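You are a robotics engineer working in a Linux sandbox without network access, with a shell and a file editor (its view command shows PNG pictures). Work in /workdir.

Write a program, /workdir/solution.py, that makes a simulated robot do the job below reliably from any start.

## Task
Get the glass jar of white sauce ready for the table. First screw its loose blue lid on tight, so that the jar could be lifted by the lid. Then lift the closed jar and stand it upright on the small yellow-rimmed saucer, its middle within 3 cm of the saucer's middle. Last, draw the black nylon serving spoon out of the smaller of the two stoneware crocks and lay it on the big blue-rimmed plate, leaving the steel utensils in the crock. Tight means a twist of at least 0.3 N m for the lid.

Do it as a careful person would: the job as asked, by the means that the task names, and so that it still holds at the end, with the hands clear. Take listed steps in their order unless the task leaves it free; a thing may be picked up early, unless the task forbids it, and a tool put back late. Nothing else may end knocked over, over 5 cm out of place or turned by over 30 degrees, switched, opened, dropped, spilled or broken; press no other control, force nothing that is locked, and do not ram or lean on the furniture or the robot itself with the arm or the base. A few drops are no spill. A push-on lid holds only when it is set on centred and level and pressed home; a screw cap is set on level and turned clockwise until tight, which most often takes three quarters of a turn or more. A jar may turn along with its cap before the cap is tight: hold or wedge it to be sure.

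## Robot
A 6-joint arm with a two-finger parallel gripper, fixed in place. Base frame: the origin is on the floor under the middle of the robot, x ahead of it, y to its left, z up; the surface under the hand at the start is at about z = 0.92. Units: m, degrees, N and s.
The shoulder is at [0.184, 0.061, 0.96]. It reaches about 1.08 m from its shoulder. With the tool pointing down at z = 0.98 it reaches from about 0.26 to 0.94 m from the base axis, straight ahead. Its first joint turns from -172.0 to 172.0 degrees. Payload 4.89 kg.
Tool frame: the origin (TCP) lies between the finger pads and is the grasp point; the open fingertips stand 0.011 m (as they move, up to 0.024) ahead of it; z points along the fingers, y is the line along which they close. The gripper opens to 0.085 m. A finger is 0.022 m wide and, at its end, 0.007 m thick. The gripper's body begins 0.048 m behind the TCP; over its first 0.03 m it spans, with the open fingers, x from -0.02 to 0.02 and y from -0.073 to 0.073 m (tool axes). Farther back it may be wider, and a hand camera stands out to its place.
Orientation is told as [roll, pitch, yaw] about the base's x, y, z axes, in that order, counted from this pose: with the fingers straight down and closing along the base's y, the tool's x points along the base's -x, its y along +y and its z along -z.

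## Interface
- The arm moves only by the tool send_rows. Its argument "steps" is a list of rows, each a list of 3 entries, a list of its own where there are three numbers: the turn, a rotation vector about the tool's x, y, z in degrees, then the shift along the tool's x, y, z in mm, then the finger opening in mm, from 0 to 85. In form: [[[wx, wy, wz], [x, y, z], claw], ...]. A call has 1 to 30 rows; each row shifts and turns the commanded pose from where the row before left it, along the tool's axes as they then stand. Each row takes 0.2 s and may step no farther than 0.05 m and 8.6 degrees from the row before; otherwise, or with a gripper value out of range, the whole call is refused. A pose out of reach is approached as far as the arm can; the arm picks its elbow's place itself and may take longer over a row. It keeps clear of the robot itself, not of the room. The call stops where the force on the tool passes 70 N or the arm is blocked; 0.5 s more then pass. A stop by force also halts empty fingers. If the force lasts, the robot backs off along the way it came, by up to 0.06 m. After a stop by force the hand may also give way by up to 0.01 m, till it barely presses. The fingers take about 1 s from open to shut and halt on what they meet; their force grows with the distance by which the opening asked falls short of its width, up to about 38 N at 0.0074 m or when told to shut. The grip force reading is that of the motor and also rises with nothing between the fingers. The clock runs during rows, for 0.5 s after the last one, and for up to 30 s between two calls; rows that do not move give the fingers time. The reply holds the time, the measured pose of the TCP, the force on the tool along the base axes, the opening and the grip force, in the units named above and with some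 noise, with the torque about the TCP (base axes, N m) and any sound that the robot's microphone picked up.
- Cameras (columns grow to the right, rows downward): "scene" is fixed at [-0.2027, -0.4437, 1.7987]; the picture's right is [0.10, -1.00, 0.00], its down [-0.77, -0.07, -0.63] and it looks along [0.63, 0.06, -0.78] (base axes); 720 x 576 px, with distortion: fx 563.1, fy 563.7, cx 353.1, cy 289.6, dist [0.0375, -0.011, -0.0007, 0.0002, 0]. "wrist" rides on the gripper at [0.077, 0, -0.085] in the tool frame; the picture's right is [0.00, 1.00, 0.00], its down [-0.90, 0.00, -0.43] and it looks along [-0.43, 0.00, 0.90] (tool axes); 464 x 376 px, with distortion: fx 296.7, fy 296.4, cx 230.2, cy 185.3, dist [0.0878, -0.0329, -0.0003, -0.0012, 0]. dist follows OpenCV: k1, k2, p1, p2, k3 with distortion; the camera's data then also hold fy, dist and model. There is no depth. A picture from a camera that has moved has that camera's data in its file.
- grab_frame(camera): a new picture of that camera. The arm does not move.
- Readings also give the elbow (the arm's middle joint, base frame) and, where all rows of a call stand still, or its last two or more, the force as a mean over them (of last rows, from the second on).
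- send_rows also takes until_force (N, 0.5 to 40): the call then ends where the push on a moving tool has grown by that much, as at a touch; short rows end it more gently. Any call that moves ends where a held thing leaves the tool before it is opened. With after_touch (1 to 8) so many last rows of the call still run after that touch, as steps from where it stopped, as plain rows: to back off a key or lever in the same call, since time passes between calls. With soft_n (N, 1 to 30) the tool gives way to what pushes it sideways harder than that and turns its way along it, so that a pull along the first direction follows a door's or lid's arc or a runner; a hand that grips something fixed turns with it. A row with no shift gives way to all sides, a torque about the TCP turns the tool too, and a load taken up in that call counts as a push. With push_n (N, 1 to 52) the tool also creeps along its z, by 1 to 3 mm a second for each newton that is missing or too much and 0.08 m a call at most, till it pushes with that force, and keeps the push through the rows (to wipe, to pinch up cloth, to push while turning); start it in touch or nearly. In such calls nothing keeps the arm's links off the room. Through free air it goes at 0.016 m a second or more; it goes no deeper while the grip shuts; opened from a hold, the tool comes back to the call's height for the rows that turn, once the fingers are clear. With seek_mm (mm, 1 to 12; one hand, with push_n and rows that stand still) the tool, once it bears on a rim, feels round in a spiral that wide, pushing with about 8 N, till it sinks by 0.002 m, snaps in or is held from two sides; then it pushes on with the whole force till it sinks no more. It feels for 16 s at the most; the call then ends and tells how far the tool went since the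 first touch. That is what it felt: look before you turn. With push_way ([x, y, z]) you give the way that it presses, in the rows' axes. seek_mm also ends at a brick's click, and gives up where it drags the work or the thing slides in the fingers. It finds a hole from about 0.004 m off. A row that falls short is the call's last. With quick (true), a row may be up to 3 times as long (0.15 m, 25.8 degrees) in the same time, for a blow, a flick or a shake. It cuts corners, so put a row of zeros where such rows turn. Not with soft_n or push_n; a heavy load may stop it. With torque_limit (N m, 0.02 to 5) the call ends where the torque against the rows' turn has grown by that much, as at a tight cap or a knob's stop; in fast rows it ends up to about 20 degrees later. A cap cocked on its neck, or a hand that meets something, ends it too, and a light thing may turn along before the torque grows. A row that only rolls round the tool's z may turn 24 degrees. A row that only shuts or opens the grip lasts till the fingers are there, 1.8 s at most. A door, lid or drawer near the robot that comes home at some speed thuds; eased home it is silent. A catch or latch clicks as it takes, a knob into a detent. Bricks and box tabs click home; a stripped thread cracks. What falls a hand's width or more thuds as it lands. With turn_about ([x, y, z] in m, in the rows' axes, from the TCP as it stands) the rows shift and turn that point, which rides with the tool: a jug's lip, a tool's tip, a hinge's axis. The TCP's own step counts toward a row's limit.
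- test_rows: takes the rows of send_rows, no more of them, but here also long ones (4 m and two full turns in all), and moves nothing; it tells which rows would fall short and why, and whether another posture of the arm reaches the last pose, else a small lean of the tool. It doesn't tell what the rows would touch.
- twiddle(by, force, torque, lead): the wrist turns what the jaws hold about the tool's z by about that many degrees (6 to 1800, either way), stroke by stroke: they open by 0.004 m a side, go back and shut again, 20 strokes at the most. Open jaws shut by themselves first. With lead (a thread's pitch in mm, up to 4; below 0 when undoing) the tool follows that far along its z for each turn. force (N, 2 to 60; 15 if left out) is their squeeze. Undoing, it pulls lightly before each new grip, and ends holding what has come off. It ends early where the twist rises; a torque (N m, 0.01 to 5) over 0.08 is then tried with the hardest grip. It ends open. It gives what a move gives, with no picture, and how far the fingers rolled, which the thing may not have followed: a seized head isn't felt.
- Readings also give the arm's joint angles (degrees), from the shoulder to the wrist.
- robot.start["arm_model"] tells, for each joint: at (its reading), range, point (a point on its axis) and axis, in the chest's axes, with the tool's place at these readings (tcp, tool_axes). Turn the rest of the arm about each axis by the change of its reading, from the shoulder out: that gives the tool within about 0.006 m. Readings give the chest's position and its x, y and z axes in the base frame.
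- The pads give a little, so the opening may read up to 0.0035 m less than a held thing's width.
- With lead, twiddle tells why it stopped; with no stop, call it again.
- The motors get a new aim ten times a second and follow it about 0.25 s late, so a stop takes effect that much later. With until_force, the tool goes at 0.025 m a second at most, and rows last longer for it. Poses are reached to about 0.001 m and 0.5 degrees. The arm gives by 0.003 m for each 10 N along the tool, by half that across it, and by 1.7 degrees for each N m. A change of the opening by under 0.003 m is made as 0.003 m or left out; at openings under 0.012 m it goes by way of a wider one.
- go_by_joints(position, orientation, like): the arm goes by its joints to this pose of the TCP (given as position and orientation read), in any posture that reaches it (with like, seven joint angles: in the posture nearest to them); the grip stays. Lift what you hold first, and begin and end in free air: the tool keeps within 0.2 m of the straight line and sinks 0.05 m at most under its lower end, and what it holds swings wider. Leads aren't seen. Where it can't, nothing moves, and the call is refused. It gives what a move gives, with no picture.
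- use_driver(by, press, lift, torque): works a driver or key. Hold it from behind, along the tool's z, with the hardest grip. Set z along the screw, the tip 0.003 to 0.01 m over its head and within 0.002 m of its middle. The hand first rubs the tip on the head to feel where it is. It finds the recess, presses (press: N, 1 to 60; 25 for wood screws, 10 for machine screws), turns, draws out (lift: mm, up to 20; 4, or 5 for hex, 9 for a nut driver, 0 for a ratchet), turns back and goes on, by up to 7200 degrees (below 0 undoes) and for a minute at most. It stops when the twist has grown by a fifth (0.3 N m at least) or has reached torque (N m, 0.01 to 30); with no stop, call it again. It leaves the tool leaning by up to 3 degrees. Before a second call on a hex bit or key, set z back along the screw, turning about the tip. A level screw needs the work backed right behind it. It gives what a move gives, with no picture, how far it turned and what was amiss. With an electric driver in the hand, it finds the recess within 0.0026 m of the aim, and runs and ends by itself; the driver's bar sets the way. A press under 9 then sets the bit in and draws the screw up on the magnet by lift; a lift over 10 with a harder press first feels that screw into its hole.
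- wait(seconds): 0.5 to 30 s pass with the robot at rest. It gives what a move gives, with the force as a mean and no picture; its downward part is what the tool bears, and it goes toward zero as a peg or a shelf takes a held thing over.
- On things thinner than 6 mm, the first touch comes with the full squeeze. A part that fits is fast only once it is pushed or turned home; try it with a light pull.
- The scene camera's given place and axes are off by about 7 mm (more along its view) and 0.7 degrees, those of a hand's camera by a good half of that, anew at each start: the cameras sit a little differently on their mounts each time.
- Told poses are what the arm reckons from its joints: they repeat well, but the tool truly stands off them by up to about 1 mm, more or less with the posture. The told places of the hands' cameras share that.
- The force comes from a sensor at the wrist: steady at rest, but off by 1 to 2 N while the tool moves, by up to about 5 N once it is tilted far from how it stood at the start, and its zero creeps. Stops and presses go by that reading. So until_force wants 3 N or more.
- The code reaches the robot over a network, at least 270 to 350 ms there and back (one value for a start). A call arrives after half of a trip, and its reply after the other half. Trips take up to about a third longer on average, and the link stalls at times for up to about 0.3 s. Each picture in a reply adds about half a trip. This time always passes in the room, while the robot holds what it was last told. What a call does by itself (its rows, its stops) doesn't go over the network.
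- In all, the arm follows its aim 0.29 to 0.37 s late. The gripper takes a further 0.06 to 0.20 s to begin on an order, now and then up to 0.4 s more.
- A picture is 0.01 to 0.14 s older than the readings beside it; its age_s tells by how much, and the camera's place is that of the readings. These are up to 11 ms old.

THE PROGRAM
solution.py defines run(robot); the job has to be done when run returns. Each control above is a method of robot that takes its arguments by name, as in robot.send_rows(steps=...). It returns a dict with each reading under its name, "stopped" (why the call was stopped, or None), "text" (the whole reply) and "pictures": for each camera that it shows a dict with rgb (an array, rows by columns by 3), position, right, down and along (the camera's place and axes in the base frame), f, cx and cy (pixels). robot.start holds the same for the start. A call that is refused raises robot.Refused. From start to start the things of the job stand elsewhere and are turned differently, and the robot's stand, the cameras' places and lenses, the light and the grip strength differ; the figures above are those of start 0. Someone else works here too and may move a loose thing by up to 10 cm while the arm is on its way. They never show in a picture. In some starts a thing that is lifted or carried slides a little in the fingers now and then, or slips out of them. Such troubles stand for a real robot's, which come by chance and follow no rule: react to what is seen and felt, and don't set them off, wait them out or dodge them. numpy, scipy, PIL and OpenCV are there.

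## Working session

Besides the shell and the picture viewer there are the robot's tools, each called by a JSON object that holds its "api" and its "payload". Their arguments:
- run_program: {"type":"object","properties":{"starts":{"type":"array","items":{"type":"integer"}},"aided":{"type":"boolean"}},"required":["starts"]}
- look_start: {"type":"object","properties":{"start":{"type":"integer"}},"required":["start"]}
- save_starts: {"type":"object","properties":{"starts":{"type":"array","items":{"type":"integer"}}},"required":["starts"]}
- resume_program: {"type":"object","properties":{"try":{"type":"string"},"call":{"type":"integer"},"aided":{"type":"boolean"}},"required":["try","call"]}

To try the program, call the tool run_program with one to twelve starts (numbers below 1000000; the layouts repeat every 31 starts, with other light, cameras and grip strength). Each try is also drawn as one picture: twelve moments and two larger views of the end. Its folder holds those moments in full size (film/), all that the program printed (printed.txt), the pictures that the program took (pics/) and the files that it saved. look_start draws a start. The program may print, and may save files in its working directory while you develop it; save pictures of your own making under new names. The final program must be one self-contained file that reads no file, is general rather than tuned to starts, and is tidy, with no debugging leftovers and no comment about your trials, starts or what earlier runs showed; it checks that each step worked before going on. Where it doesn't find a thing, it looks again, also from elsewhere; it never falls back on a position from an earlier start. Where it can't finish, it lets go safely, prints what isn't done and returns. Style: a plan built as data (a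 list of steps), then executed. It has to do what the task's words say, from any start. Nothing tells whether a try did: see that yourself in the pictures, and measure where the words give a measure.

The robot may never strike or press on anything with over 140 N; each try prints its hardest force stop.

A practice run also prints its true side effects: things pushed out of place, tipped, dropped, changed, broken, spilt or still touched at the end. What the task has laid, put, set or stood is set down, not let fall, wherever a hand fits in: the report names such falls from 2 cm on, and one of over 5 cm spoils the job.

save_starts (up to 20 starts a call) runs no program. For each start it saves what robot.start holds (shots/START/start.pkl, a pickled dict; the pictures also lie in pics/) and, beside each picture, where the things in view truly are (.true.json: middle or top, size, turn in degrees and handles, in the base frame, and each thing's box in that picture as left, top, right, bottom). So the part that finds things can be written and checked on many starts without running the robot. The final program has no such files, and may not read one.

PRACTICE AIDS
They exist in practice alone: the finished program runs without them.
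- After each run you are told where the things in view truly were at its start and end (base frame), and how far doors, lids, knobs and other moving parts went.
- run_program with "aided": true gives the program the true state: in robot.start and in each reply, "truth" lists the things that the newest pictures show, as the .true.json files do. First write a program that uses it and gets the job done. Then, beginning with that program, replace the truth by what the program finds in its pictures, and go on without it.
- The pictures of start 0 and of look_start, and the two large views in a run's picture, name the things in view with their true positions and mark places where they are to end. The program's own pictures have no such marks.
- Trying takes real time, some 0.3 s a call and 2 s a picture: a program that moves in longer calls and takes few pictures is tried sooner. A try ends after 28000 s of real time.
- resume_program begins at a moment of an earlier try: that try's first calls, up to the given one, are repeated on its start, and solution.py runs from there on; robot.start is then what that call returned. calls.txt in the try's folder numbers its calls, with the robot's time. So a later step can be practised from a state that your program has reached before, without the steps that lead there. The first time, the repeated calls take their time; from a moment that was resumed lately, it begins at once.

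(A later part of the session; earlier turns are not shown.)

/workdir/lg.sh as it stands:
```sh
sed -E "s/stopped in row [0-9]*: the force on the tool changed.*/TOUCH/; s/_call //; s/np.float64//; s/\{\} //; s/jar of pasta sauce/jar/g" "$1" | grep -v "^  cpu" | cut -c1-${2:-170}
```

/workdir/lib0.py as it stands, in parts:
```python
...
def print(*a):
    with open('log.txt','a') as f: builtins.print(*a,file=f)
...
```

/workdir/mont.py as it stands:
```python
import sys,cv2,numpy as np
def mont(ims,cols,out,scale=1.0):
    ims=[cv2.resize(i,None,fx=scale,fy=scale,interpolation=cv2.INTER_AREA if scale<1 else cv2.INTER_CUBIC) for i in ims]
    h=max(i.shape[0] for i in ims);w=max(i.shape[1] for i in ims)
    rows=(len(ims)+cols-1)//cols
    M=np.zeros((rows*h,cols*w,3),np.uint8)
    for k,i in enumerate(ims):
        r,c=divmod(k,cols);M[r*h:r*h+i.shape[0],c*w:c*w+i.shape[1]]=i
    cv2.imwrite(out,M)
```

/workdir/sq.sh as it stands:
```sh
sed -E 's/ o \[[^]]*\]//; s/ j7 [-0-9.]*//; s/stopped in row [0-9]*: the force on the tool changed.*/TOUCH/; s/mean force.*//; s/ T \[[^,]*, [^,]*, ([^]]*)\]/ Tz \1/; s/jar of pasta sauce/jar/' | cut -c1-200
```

{"api": "run_program", "payload": {"starts": [0,2,4,5,6,7,8,9,10,11,12,13], "aided": true}}

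```text
start 0: the program ran to its end; ended at 139 s after 86 calls; force stops 0; side effects: none; picture: runs/016_start0/film.png
truly, at the start (base frame, m): jar of pasta sauce middle [0.452, -0.564, 0.999], turned 55.0 degrees; saucer middle [0.288, -0.747, 0.929], turned -70.0 degrees; serving spoon middle [0.614, -0.696, 1.077], turned -130.0 degrees; dinner plate middle [0.471, -0.221, 0.932], turned -176.0 degrees
truly, at the end (base frame, m): jar of pasta sauce middle [0.451, -0.564, 0.999], turned 55.0 degrees; saucer middle [0.288, -0.747, 0.929], turned -70.0 degrees; serving spoon middle [0.614, -0.696, 1.077], turned -130.0 degrees; dinner plate middle [0.471, -0.221, 0.932], turned -176.0 degrees; lid middle [0.451, -0.564, 1.075], turned 100.0 degrees; serving spoon middle [0.647, -0.655, 1.064], turned -1.0 degrees; small stoneware crock middle [0.624, -0.666, 1.016], turned 135.0 degrees; spatula middle [0.784, -0.519, 1.07], turned 29.0 degrees; poppy mug middle [0.649, -0.697, 1.473], turned -135.0 degrees
truly, parts that move: sink-side top drawer slides from 0 (shut) to 420 (open) mm: 0 at the start, 0 to 0 on the way, 0 at the end
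screw the lid tight: there is no clear way for the arm
screw the lid tight: there is no clear way for the arm
screw the lid tight: there is no clear way for the arm
screw the lid tight: there is no clear way for the arm
Not done: screw the lid tight; lift the jar; stand the jar on the saucer; check the jar on the saucer; take hold of the black spoon; draw the spoon out of the crock; lay the spoon on the plate; check the spoon on the plate.

start 2: the program ran to its end; ended at 292 s after 165 calls; force stops 0; side effects: none; picture: runs/016_start2/film.png
truly, at the start (base frame, m): jar of pasta sauce middle [0.401, -0.542, 0.999], turned -15.0 degrees; saucer middle [0.162, -0.757, 0.93], turned 136.0 degrees; serving spoon middle [0.649, -0.661, 1.077], turned -130.0 degrees; dinner plate middle [0.508, -0.233, 0.932], turned -21.0 degrees; lid middle [0.156, -0.48, 0.927], turned 135.0 degrees
truly, at the end (base frame, m): jar of pasta sauce middle [0.161, -0.757, 1.007], turned -66.0 degrees; saucer middle [0.162, -0.757, 0.93], turned 136.0 degrees; serving spoon middle [0.48, -0.217, 0.947], turned -25.0 degrees; dinner plate middle [0.508, -0.233, 0.932], turned -21.0 degrees; spatula middle [0.82, -0.484, 1.069], turned 29.0 degrees; slotted turner middle [0.776, -0.543, 1.092], turned -152.0 degrees; slotted turner middle [0.636, -0.611, 1.073], turned 116.0 degrees; big stoneware crock middle [0.805, -0.515, 1.023], turned 135.0 degrees; serving spoon middle [0.682, -0.619, 1.064], turned 0.0 degrees; small stoneware crock middle [0.659, -0.631, 1.016], turned 135.0 degrees
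truly, parts that move: blind cord pull turns from -1 (shut) to 40 (open) degrees: 0 at the start, 0 to 0 on the way, 0 at the end; hot tap turns from 0 (shut) to 80 (open) degrees: 0 at the start, 0 to 0 on the way, 0 at the end; tap spout turns from -45 (shut) to 45 (open) degrees: 0 at the start, 0 to 0 on the way, 0 at the end
Done: the closed jar stands on the saucer and the black spoon lies on the plate.

start 4: the program ran to its end; ended at 305 s after 177 calls; force stops 0; side effects: none; picture: runs/016_start4/film.png
truly, at the start (base frame, m): jar of pasta sauce middle [0.371, -0.627, 0.999], turned -21.0 degrees; saucer middle [0.258, -0.781, 0.929], turned -124.0 degrees; serving spoon middle [0.685, -0.696, 1.077], turned -130.0 degrees; dinner plate middle [0.506, -0.397, 0.932], turned 62.0 degrees
truly, at the end (base frame, m): jar of pasta sauce middle [0.259, -0.782, 1.006], turned -47.0 degrees; saucer middle [0.258, -0.781, 0.929], turned -124.0 degrees; serving spoon middle [0.484, -0.381, 0.948], turned -26.0 degrees; dinner plate middle [0.506, -0.397, 0.932], turned 62.0 degrees; slotted turner middle [0.671, -0.646, 1.073], turned 116.0 degrees; serving spoon middle [0.716, -0.651, 1.064], turned 2.0 degrees; slotted turner middle [0.812, -0.579, 1.092], turned -152.0 degrees; small stoneware crock middle [0.694, -0.666, 1.016], turned 135.0 degrees; spatula middle [0.855, -0.519, 1.069], turned 29.0 degrees; big stoneware crock middle [0.84, -0.55, 1.023], turned 135.0 degrees; poppy mug middle [0.719, -0.697, 1.473], turned -135.0 degrees; poppy mug middle [0.824, -0.591, 1.473], turned -133.0 degrees
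truly, parts that move: blind cord pull turns from -1 (shut) to 40 (open) degrees: 0 at the start, 0 to 0 on the way, 0 at the end; hot tap turns from 0 (shut) to 80 (open) degrees: 0 at the start, 0 to 0 on the way, 0 at the end; tap spout turns from -45 (shut) to 45 (open) degrees: 0 at the start, 0 to 0 on the way, 0 at the end
set the lid on the jar: the lid sits on the jar's rim
Done: the closed jar stands on the saucer and the black spoon lies on the plate.

start 5: the program ran to its end; ended at 286 s after 167 calls; force stops 0; side effects: none; picture: runs/016_start5/film.png
truly, at the start (base frame, m): jar of pasta sauce middle [0.485, -0.597, 0.999], turned 127.0 degrees; saucer middle [0.236, -0.683, 0.929], turned 176.0 degrees; serving spoon middle [0.685, -0.696, 1.077], turned -130.0 degrees; dinner plate middle [0.591, -0.27, 0.932], turned -164.0 degrees; lid middle [0.257, -0.45, 0.927], turned 135.0 degrees
truly, at the end (base frame, m): jar of pasta sauce middle [0.235, -0.682, 1.006], turned 92.0 degrees; saucer middle [0.236, -0.683, 0.929], turned 176.0 degrees; serving spoon middle [0.571, -0.24, 0.948], turned -28.0 degrees; dinner plate middle [0.591, -0.27, 0.932], turned -164.0 degrees; spatula middle [0.855, -0.52, 1.069], turned 29.0 degrees; slotted turner middle [0.813, -0.58, 1.092], turned -151.0 degrees; big stoneware crock middle [0.84, -0.55, 1.023], turned 135.0 degrees; serving spoon middle [0.717, -0.653, 1.064], turned 1.0 degrees; small stoneware crock middle [0.694, -0.666, 1.016], turned 135.0 degrees
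truly, parts that move: hot tap turns from 0 (shut) to 80 (open) degrees: 0 at the start, 0 to 0 on the way, 0 at the end
check the spoon on the plate: there is no clear way for the arm
getting clear: the arm did not get where it was sent (it fell short)
check the spoon on the plate: there is no clear way for the arm
getting clear: the arm did not get where it was sent (it fell short)
check the spoon on the plate: there is no clear way for the arm
getting clear: the arm did not get where it was sent (it fell short)
check the spoon on the plate: there is no clear way for the arm
getting clear: the arm did not get where it was sent (it fell short)
Not done: check the spoon on the plate.

start 6: the program ran to its end; ended at 251 s after 145 calls; force stops 0; side effects: none; picture: runs/016_start6/film.png
truly, at the start (base frame, m): jar of pasta sauce middle [0.453, -0.373, 0.999], turned -92.0 degrees; saucer middle [0.185, -0.516, 0.929], turned -62.0 degrees; serving spoon middle [0.685, -0.626, 1.077], turned -130.0 degrees; dinner plate middle [0.544, -0.137, 0.932], turned 133.0 degrees
truly, at the end (base frame, m): jar of pasta sauce middle [0.185, -0.516, 1.006], turned -138.0 degrees; saucer middle [0.185, -0.516, 0.929], turned -62.0 degrees; serving spoon middle [0.507, -0.125, 0.947], turned -12.0 degrees; dinner plate middle [0.544, -0.137, 0.932], turned 133.0 degrees; spatula middle [0.855, -0.449, 1.07], turned 29.0 degrees; slotted turner middle [0.812, -0.509, 1.092], turned -151.0 degrees; big stoneware crock middle [0.84, -0.479, 1.023], turned 135.0 degrees; slotted turner middle [0.671, -0.575, 1.073], turned 116.0 degrees
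truly, parts that move: sink-side top drawer slides from 0 (shut) to 420 (open) mm: 0 at the start, 0 to 0 on the way, 0 at the end
Done: the closed jar stands on the saucer and the black spoon lies on the plate.

start 7: the program ran to its end; ended at 264 s after 147 calls; force stops 0; side effects: none; picture: runs/016_start7/film.png
truly, at the start (base frame, m): jar of pasta sauce middle [0.418, -0.441, 0.999], turned 107.0 degrees; saucer middle [0.392, -0.617, 0.929], turned 49.0 degrees; serving spoon middle [0.649, -0.59, 1.077], turned -130.0 degrees; dinner plate middle [0.643, -0.092, 0.932], turned 135.0 degrees; lid middle [0.325, -0.24, 0.927], turned 135.0 degrees; slotted turner middle [0.635, -0.541, 1.073], turned 117.0 degrees
truly, at the end (base frame, m): jar of pasta sauce middle [0.391, -0.618, 1.006], turned -6.0 degrees; saucer middle [0.392, -0.617, 0.929], turned 49.0 degrees; serving spoon middle [0.616, -0.078, 0.948], turned -12.0 degrees; dinner plate middle [0.643, -0.092, 0.932], turned 135.0 degrees; spatula middle [0.82, -0.413, 1.069], turned 29.0 degrees; slotted turner middle [0.777, -0.474, 1.092], turned -151.0 degrees; big stoneware crock middle [0.805, -0.444, 1.023], turned 135.0 degrees; slotted turner middle [0.636, -0.54, 1.073], turned 116.0 degrees; serving spoon middle [0.681, -0.547, 1.064], turned 1.0 degrees
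truly, parts that move: sink-side top drawer slides from 0 (shut) to 420 (open) mm: 0 at the start, 0 to 0 on the way, 0 at the end
Done: the closed jar stands on the saucer and the black spoon lies on the plate.

start 8: the program ran to its end; ended at 261 s after 169 calls; force stops 0; side effects: none; picture: runs/016_start8/film.png
truly, at the start (base frame, m): jar of pasta sauce middle [0.317, -0.489, 0.999], turned 5.0 degrees; saucer middle [0.048, -0.564, 0.929], turned -95.0 degrees; serving spoon middle [0.614, -0.626, 1.077], turned -130.0 degrees; dinner plate middle [0.576, -0.16, 0.932], turned 135.0 degrees; lid middle [0.257, -0.308, 0.927], turned 135.0 degrees; slotted turner middle [0.6, -0.576, 1.073], turned 117.0 degrees; slotted turner middle [0.743, -0.512, 1.092], turned -149.0 degrees; serving spoon middle [0.647, -0.585, 1.064], turned -1.0 degrees; spatula middle [0.784, -0.449, 1.07], turned 29.0 degrees; poppy mug middle [0.753, -0.52, 1.473], turned -133.0 degrees
truly, at the end (base frame, m): jar of pasta sauce middle [0.047, -0.565, 1.006], turned -38.0 degrees; saucer middle [0.048, -0.564, 0.929], turned -95.0 degrees; serving spoon middle [0.551, -0.142, 0.948], turned -21.0 degrees; dinner plate middle [0.576, -0.16, 0.932], turned 135.0 degrees; spatula middle [0.785, -0.449, 1.07], turned 29.0 degrees; slotted turner middle [0.742, -0.509, 1.092], turned -151.0 degrees; big stoneware crock middle [0.769, -0.479, 1.023], turned 135.0 degrees; slotted turner middle [0.6, -0.575, 1.073], turned 116.0 degrees; serving spoon middle [0.646, -0.582, 1.064], turned 1.0 degrees; small stoneware crock middle [0.624, -0.595, 1.016], turned 135.0 degrees
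Done: the closed jar stands on the saucer and the black spoon lies on the plate.

start 9: the program ran to its end; ended at 285 s after 202 calls; force stops 0; side effects: none; picture: runs/016_start9/film.png
truly, at the start (base frame, m): jar of pasta sauce middle [0.508, -0.392, 0.999], turned 2.0 degrees; saucer middle [0.095, -0.531, 0.929], turned -87.0 degrees; serving spoon middle [0.649, -0.661, 1.077], turned -130.0 degrees; dinner plate middle [0.61, -0.197, 0.932], turned 135.0 degrees; lid middle [0.291, -0.345, 0.927], turned 135.0 degrees
truly, at the end (base frame, m): jar of pasta sauce middle [0.094, -0.531, 1.006], turned -58.0 degrees; saucer middle [0.095, -0.531, 0.929], turned -87.0 degrees; serving spoon middle [0.583, -0.176, 0.948], turned -23.0 degrees; dinner plate middle [0.61, -0.197, 0.932], turned 135.0 degrees; spatula middle [0.82, -0.484, 1.07], turned 29.0 degrees; slotted turner middle [0.777, -0.544, 1.092], turned -151.0 degrees; big stoneware crock middle [0.805, -0.515, 1.023], turned 135.0 degrees; serving spoon middle [0.681, -0.617, 1.064], turned 1.0 degrees; small stoneware crock middle [0.659, -0.631, 1.016], turned 135.0 degrees
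truly, parts that move: sink-side top drawer slides from 0 (shut) to 420 (open) mm: 0 at the start, 0 to 0 on the way, 0 at the end
Done: the closed jar stands on the saucer and the black spoon lies on the plate.

start 10: the program ran to its end; ended at 266 s after 151 calls; force stops 0; side effects: none; picture: runs/016_start10/film.png
truly, at the start (base frame, m): jar of pasta sauce middle [0.444, -0.573, 0.999], turned -122.0 degrees; saucer middle [0.236, -0.703, 0.929], turned 17.0 degrees; serving spoon middle [0.72, -0.661, 1.077], turned -130.0 degrees; dinner plate middle [0.529, -0.371, 0.932], turned 39.0 degrees; lid middle [0.285, -0.469, 0.927], turned 135.0 degrees
truly, at the end (base frame, m): jar of pasta sauce middle [0.236, -0.702, 1.006], turned -156.0 degrees; saucer middle [0.236, -0.703, 0.929], turned 17.0 degrees; serving spoon middle [0.499, -0.347, 0.948], turned -20.0 degrees; dinner plate middle [0.529, -0.371, 0.932], turned 39.0 degrees; slotted turner middle [0.706, -0.611, 1.073], turned 116.0 degrees; serving spoon middle [0.753, -0.619, 1.064], turned 0.0 degrees; slotted turner middle [0.849, -0.546, 1.092], turned -150.0 degrees; small stoneware crock middle [0.73, -0.631, 1.016], turned 135.0 degrees; spatula middle [0.891, -0.484, 1.07], turned 29.0 degrees; big stoneware crock middle [0.875, -0.515, 1.023], turned 135.0 degrees
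truly, parts that move: sink-side top drawer slides from 0 (shut) to 420 (open) mm: 0 at the start, 0 to 0 on the way, 0 at the end
Done: the closed jar stands on the saucer and the black spoon lies on the plate.

start 11: the program ran to its end; ended at 276 s after 154 calls; force stops 0; side effects: none; picture: runs/016_start11/film.png
truly, at the start (base frame, m): jar of pasta sauce middle [0.487, -0.45, 0.999], turned 6.0 degrees; saucer middle [0.366, -0.717, 0.929], turned 9.0 degrees; serving spoon middle [0.685, -0.626, 1.077], turned -130.0 degrees; dinner plate middle [0.573, -0.185, 0.932], turned -39.0 degrees; lid middle [0.255, -0.382, 0.927], turned 135.0 degrees
truly, at the end (base frame, m): jar of pasta sauce middle [0.365, -0.717, 1.006], turned -29.0 degrees; saucer middle [0.366, -0.717, 0.929], turned 9.0 degrees; serving spoon middle [0.54, -0.167, 0.948], turned -25.0 degrees; dinner plate middle [0.573, -0.185, 0.932], turned -39.0 degrees; spatula middle [0.855, -0.449, 1.07], turned 29.0 degrees; slotted turner middle [0.813, -0.509, 1.092], turned -151.0 degrees; slotted turner middle [0.671, -0.575, 1.073], turned 116.0 degrees; big stoneware crock middle [0.84, -0.479, 1.023], turned 135.0 degrees; serving spoon middle [0.717, -0.583, 1.064], turned 0.0 degrees; small stoneware crock middle [0.694, -0.595, 1.016], turned 135.0 degrees
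truly, parts that move: blind cord pull turns from -1 (shut) to 40 (open) degrees: 0 at the start, 0 to 0 on the way, 0 at the end; hot tap turns from 0 (shut) to 80 (open) degrees: 0 at the start, 0 to 0 on the way, 0 at the end; tap spout turns from -45 (shut) to 45 (open) degrees: 0 at the start, 0 to 0 on the way, 0 at the end
Done: the closed jar stands on the saucer and the black spoon lies on the plate.

start 12: the program ran to its end; ended at 265 s after 162 calls; force stops 0; side effects: none; picture: runs/016_start12/film.png
truly, at the start (base frame, m): jar of pasta sauce middle [0.293, -0.381, 0.999], turned -48.0 degrees; saucer middle [0.185, -0.697, 0.929], turned -56.0 degrees; serving spoon middle [0.649, -0.661, 1.077], turned -130.0 degrees; dinner plate middle [0.537, -0.257, 0.932], turned -87.0 degrees; lid middle [0.243, -0.498, 0.927], turned 135.0 degrees
truly, at the end (base frame, m): jar of pasta sauce middle [0.184, -0.697, 1.006], turned -83.0 degrees; saucer middle [0.185, -0.697, 0.929], turned -56.0 degrees; serving spoon middle [0.511, -0.233, 0.948], turned -35.0 degrees; dinner plate middle [0.537, -0.257, 0.932], turned -87.0 degrees; spatula middle [0.82, -0.484, 1.07], turned 29.0 degrees; slotted turner middle [0.777, -0.545, 1.092], turned -151.0 degrees; slotted turner middle [0.636, -0.611, 1.073], turned 116.0 degrees; big stoneware crock middle [0.805, -0.515, 1.023], turned 135.0 degrees; serving spoon middle [0.682, -0.618, 1.064], turned 0.0 degrees; small stoneware crock middle [0.659, -0.631, 1.016], turned 135.0 degrees; poppy mug middle [0.789, -0.556, 1.473], turned -133.0 degrees
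truly, parts that move: hot tap turns from 0 (shut) to 80 (open) degrees: 0 at the start, 0 to 0 on the way, 0 at the end; tap spout turns from -45 (shut) to 45 (open) degrees: 0 at the start, 0 to 0 on the way, 0 at the end; blind cord pull turns from -1 (shut) to 40 (open) degrees: 0 at the start, 0 to 0 on the way, 0 at the end
Done: the closed jar stands on the saucer and the black spoon lies on the plate.

start 13: the program ran to its end; ended at 247 s after 115 calls; force stops 0; side effects: none; picture: runs/016_start13/film.png
truly, at the start (base frame, m): jar of pasta sauce middle [0.462, -0.537, 0.999], turned 6.0 degrees; saucer middle [0.313, -0.619, 0.929], turned -43.0 degrees; serving spoon middle [0.685, -0.626, 1.077], turned -130.0 degrees; dinner plate middle [0.631, -0.255, 0.932], turned 44.0 degrees; lid middle [0.265, -0.371, 0.927], turned 135.0 degrees
truly, at the end (base frame, m): 
truly, parts that move: sink-side top drawer slides from 0 (shut) to 420 (open) mm: 0 at the start, 0 to 0 on the way, 0 at the end
pick up the lid: the held thing slipped out of the fingers
set the lid on the jar: the lid sits on the jar's rim
set the lid on the jar: the lid sits on the jar's rim
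set the lid on the jar: the lid sits on the jar's rim
set the lid on the jar: the lid sits on the jar's rim
Not done: set the lid on the jar; screw the lid tight; lift the jar; stand the jar on the saucer; check the jar on the saucer; take hold of the black spoon; draw the spoon out of the crock; lay the spoon on the plate; check the spoon on the plate.
```

```bash
cd /workdir; bash lg.sh runs/016_start13/log.txt 260 | sed -n '/STEP pick/,$p' | grep -v "look \[\|approach opt" | sed -n '4,62p' | sed -E 's/ Tz [-0-9.]*//; s/ j7 [-0-9.]*//'; grep -h "seek_mm" runs/016_start*/log.txt | sed -E 's/.*the tool went/went/' | cut -c1-200
```

```text
    30 t 31.0 p [0.2134, -0.3998, 1.1298] F [-0.6, -0.5, 0.4] w 0.0853 0.0
    1 t 32.2 p [0.2135, -0.3995, 1.1112] F [-0.3, -0.7, 0.8] w 0.0853 0.0
    21 t 38.3 p [0.265, -0.3705, 0.9699] F [0.0, 0.3, 0.4] w 0.0853 0.0
    1 t 40.5 p [0.265, -0.3703, 0.9701] F [-0.3, 0.0, 0.6] w 0.0764 0.0
    1 t 41.7 p [0.2647, -0.3705, 0.9593] F [-0.2, -0.1, 0.4] w 0.0764 0.1
    {'until_force': 5} 7 t 44.1 p [0.2647, -0.3706, 0.94] F [0.0, -0.2, 0.5] w 0.0764 0.0
    1 t 46.4 p [0.2647, -0.3706, 0.9403] F [0.4, -0.1, 0.7] w 0.0609 41.8
    13 t 49.6 p [0.2649, -0.3702, 1.0985] F [-0.4, -0.1, 0.1] w 0.0097 0.9 stopped in row 11: the held thing left the tool; the commanded pose is now the measured one
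SETBACK Setback('the held thing slipped out of the fingers')
    1 t 50.8 p [0.2649, -0.3701, 1.0986] F [-0.1, -0.1, 0.2] w 0.0 32.1
    1 t 53.0 p [0.2649, -0.3701, 1.0986] F [-0.3, 0.0, 0.2] w 0.0853 0.2
    3 t 54.6 p [0.265, -0.37, 1.1306] F [-0.3, -0.2, 0.0] w 0.0853 0.1
STEP pick up the lid
    4 t 56.8 p [0.2943, -0.4245, 1.1626] F [0.2, 0.1, -0.2] w 0.0853 0.1
     moved lid [0.265, -0.371, 0.927] [0.175, -0.495, 0.927] 131.0 180
    7 t 60.2 p [0.2028, -0.5484, 1.1629] F [0.4, 0.1, -0.4] w 0.0848 0.1
    15 t 65.1 p [0.2194, -0.4896, 1.1749] F [-0.8, -0.3, 0.7] w 0.0853 0.1
    30 t 73.2 p [0.1176, -0.5079, 1.1293] F [-0.5, -0.6, 0.5] w 0.0853 0.0
    1 t 74.4 p [0.1175, -0.5081, 1.1106] F [-0.4, -0.4, 0.4] w 0.0848 0.0
    21 t 80.5 p [0.1744, -0.4943, 0.9693] F [-0.1, -0.3, 0.2] w 0.0848 0.0
    1 t 82.7 p [0.1744, -0.4943, 0.9696] F [-0.3, -0.3, 0.4] w 0.076 0.2
    1 t 83.9 p [0.1744, -0.4944, 0.9596] F [-0.6, -0.1, 0.4] w 0.076 0.2
    {'until_force': 5} 7 t 86.3 p [0.1741, -0.495, 0.9402] F [0.0, 0.1, 0.3] w 0.076 0.0
    1 t 88.8 p [0.174, -0.495, 0.9406] F [-1.0, -0.1, 3.0] w 0.0596 41.5
    13 t 92.4 p [0.1741, -0.4944, 1.1298] F [-0.3, -0.4, -0.1] w 0.0592 40.7
STEP set the lid on the jar
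    19 t 98.5 p [0.4532, -0.5984, 1.1533] F [-0.3, 0.1, -0.1] w 0.0592 40.8
     moved lid [0.175, -0.495, 0.927] [0.454, -0.595, 1.14] 109.0 170
    3 t 101.0 p [0.4531, -0.5984, 1.1534] F [-0.3, 0.4, -0.3] w 0.0592 40.8
     hold [0.0011 0.0004 0.0068]
    4 t 103.4 p [0.4607, -0.5385, 1.1263] F [-0.1, -0.3, 0.0] w 0.0592 40.5
     moved lid [0.454, -0.595, 1.14] [0.461, -0.538, 1.112] 109.0 180
     hold [0.0006 0.0002 0.0073]
    3 t 105.5 p [0.4604, -0.5378, 1.1055] F [-0.4, 0.0, 0.3] w 0.0592 40.9
    {'until_force': 4} 12 t 107.7 p [0.4604, -0.5377, 1.0993] F [-0.2, -0.4, 0.7] w 0.0592 40.8 TOUCH
    {'push_n': 8, 'seek_mm': 5} 4 t 125.3 p [0.4551, -0.5399, 1.0994] F [1.1, -2.0, 8.5] w 0.0592 40.6 the tool went since the first touch: [-0.0055, -0.0016, 0.0]
SETBACK Setback("the lid sits on the jar's rim")
    1 t 126.6 p [0.4551, -0.5399, 1.0994] F [0.9, -2.1, 8.5] w 0.0592 41.1
    3 t 128.2 p [0.4551, -0.5385, 1.1266] F [0.0, 0.0, -0.4] w 0.0592 40.2
STEP set the lid on the jar
    6 t 130.8 p [0.4541, -0.5981, 1.152] F [0.0, 0.3, -0.4] w 0.0592 40.2
     moved lid [0.461, -0.538, 1.112] [0.455, -0.595, 1.138] 109.0 170
    3 t 133.3 p [0.4543, -0.5979, 1.1522] F [0.1, 0.0, -0.2] w 0.0592 40.3
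     hold [0.0005 0.0003 0.0075]
    4 t 135.6 p [0.4616, -0.5371, 1.126] F [-0.4, -0.4, 0.3] w 0.0592 41.4
     moved lid [0.455, -0.595, 1.138] [0.462, -0.537, 1.112] 109.0 180
     hold [0.0002 0.0003 0.007 ]
    3 t 137.8 p [0.4615, -0.5372, 1.1044] F [-0.5, 0.0, 0.2] w 0.0592 40.3
    {'until_force': 4} 12 t 139.8 p [0.4616, -0.5371, 1.0992] F [-0.4, -0.1, 0.9] w 0.0592 40.4 TOUCH
    {'push_n': 8, 'seek_mm': 5} 4 t 157.4 p [0.4564, -0.5396, 1.0995] F [1.0, -1.8, 8.1] w 0.0592 41.3 the tool went since the first touch: [-0.0051, -0.0023, 0.0001]
SETBACK Setback("the lid sits on the jar's rim")
    1 t 158.6 p [0.4563, -0.5393, 1.0995] F [1.0, -2.1, 7.9] w 0.0592 40.6
    3 t 160.2 p [0.4561, -0.5382, 1.1262] F [-0.2, 0.0, -0.2] w 0.0592 40.6
STEP set the lid on the jar
    6 t 162.8 p [0.4545, -0.5977, 1.1527] F [0.1, 0.1, -0.5] w 0.0592 40.7
     moved lid [0.462, -0.537, 1.112] [0.455, -0.595, 1.139] 109.0 170
    3 t 165.3 p [0.4546, -0.5975, 1.1528] F [0.2, 0.2, -0.5] w 0.0592 40.6
     hold [0.0001 0.     0.007 ]
    4 t 167.7 p [0.4621, -0.537, 1.1257] F [0.0, 0.1, 0.0] w 0.0592 40.4
went since the first touch: [0.0029, -0.0013, -0.0078] stopped in row 4: it sank and bears again, or is held from two sides; the commanded pose is now the measured one
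went since the first touch: [-0.0055, -0.0016, 0.0]
went since the first touch: [-0.0051, -0.0023, 0.0001]
went since the first touch: [-0.0052, -0.0018, 0.0]
went since the first touch: [-0.005, -0.0014, 0.0]
went since the first touch: [0.0044, 0.0002, -0.0073] stopped in row 4: it sank and bears again, or is held from two sides; the commanded pose is now the measured one
went since the first touch: [-0.0016, 0.0034, 0.0007]
went since the first touch: [0.0006, -0.0012, -0.0067] stopped in row 4: it sank and bears again, or is held from two sides; the commanded pose is now the measured one
went since the first touch: [0.0002, 0.0013, -0.0076] stopped in row 4: it sank and bears again, or is held from two sides; the commanded pose is now the measured one
```

```bash
cd /workdir; bash lg.sh runs/016_start0/log.txt 200 | sed -n '/STEP screw/,$p' | grep -v "look \[\|'push_n': 46} 3" | head -18| sed -E 's/ F \[[^]]*\]//'; bash lg.sh runs/016_start5/log.txt 260 | sed -n '/STEP lay/,$p' | grep -v "look \[" | sed -n '10,16p'| sed -E 's/ F \[[^]]*\]//'; grep -c "says no" runs/016*/log.txt | tr '\n' ' '; grep -h "moved \(saucer\|dinner\)" runs/016*/log.txt | head; grep -h "heard" runs/016*/log.txt | sed -E 's/.*heard/heard/' | cut -c1-60 | sort | uniq -c
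```

```text
STEP screw the lid tight
    4 t 81.0 p [0.4579, -0.503, 1.1637] Tz -0.02 w 0.0852 0.1 j7 -147.5
    approach option 0 of 54 cpu 0.6
     moved lid [0.451, -0.565, 1.111] [0.451, -0.564, 1.077] -65.0 0
    10 t 86.4 p [0.4516, -0.5643, 1.114] Tz 0.01 w 0.0852 0.1 j7 -91.3
    approach option 8 of 18 cpu 1.0
    {'until_force': 5} 30 t 93.6 p [0.4517, -0.5635, 1.0366] Tz 0.01 w 0.0855 1.0 j7 -91.3 TOUCH
    {'push_n': 46} 6 t 95.8 p [0.4518, -0.564, 1.0355] Tz 0.0 w 0.0868 3.6 j7 -91.3
    {'push_n': 2} 6 t 118.6 p [0.451, -0.5646, 1.0344] Tz 0.01 w 0.0855 1.1 j7 103.9
    7 t 120.0 p [0.4511, -0.564, 1.0648] Tz 0.01 w 0.0852 0.1 j7 103.9 stopped in row 3: the held thing left the tool; the commanded pose is now the measured one
    5 t 122.0 p [0.451, -0.5643, 1.1293] Tz -0.01 w 0.0852 0.1 j7 103.9
SETBACK Setback('there is no clear way for the arm')
    1 t 125.0 p [0.451, -0.5643, 1.1293] Tz -0.01 w 0.0852 0.1 j7 103.9
    1 t 126.1 p [0.451, -0.5643, 1.1293] Tz -0.01 w 0.0852 0.1 j7 103.9
STEP screw the lid tight
SETBACK Setback('there is no clear way for the arm')
    1 t 129.1 p [0.451, -0.5643, 1.1293] Tz -0.02 w 0.0852 0.1 j7 103.9
    1 t 130.2 p [0.451, -0.5643, 1.1293] Tz -0.01 w 0.0852 0.2 j7 103.9
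    1 t 254.3 p [0.6357, -0.2851, 0.9735] Tz 0.03 w 0.022 0.1 j7 12.0
    1 t 255.6 p [0.6357, -0.2851, 0.9735] Tz 0.02 w 0.032 0.2 j7 12.0
    11 t 258.8 p [0.6739, -0.2816, 1.0194] Tz 0.03 w 0.032 0.1 j7 13.4
    6 t 261.3 p [0.6741, -0.2822, 1.1019] Tz 0.05 w 0.032 0.0 j7 13.4
    1 t 263.2 p [0.6742, -0.2821, 1.1018] Tz 0.01 w 0.0852 0.1 j7 13.4
STEP check the spoon on the plate
SETBACK Setback('there is no clear way for the arm')
runs/016_start0/log.txt:8 runs/016_start10/log.txt:12 runs/016_start11/log.txt:12 runs/016_start12/log.txt:18 runs/016_start13/log.txt:4 runs/016_start2/log.txt:24 runs/016_start4/log.txt:24 runs/016_start5/log.txt:16 runs/016_start6/log.txt:4 runs/016_start7/log.txt:0 runs/016_start8/log.txt:28 runs/016_start9/log.txt:62 
```

```bash
cd /workdir; python3 -c "
import cv2,glob
from mont import mont
f=sorted(glob.glob('runs/016_start13/pics/*wrist.png'))
print([x[-13:-10] for x in f])
mont([cv2.imread(x) for x in f[1:16]],5,'v/a.png',0.8)
"
```

```text
['000', '009', '012', '016', '020', '023', '028', '032', '046', '050', '053', '059', '063', '076', '079', '081', '091', '095', '097', '106', '109', '112', '121', '124', '127']
```

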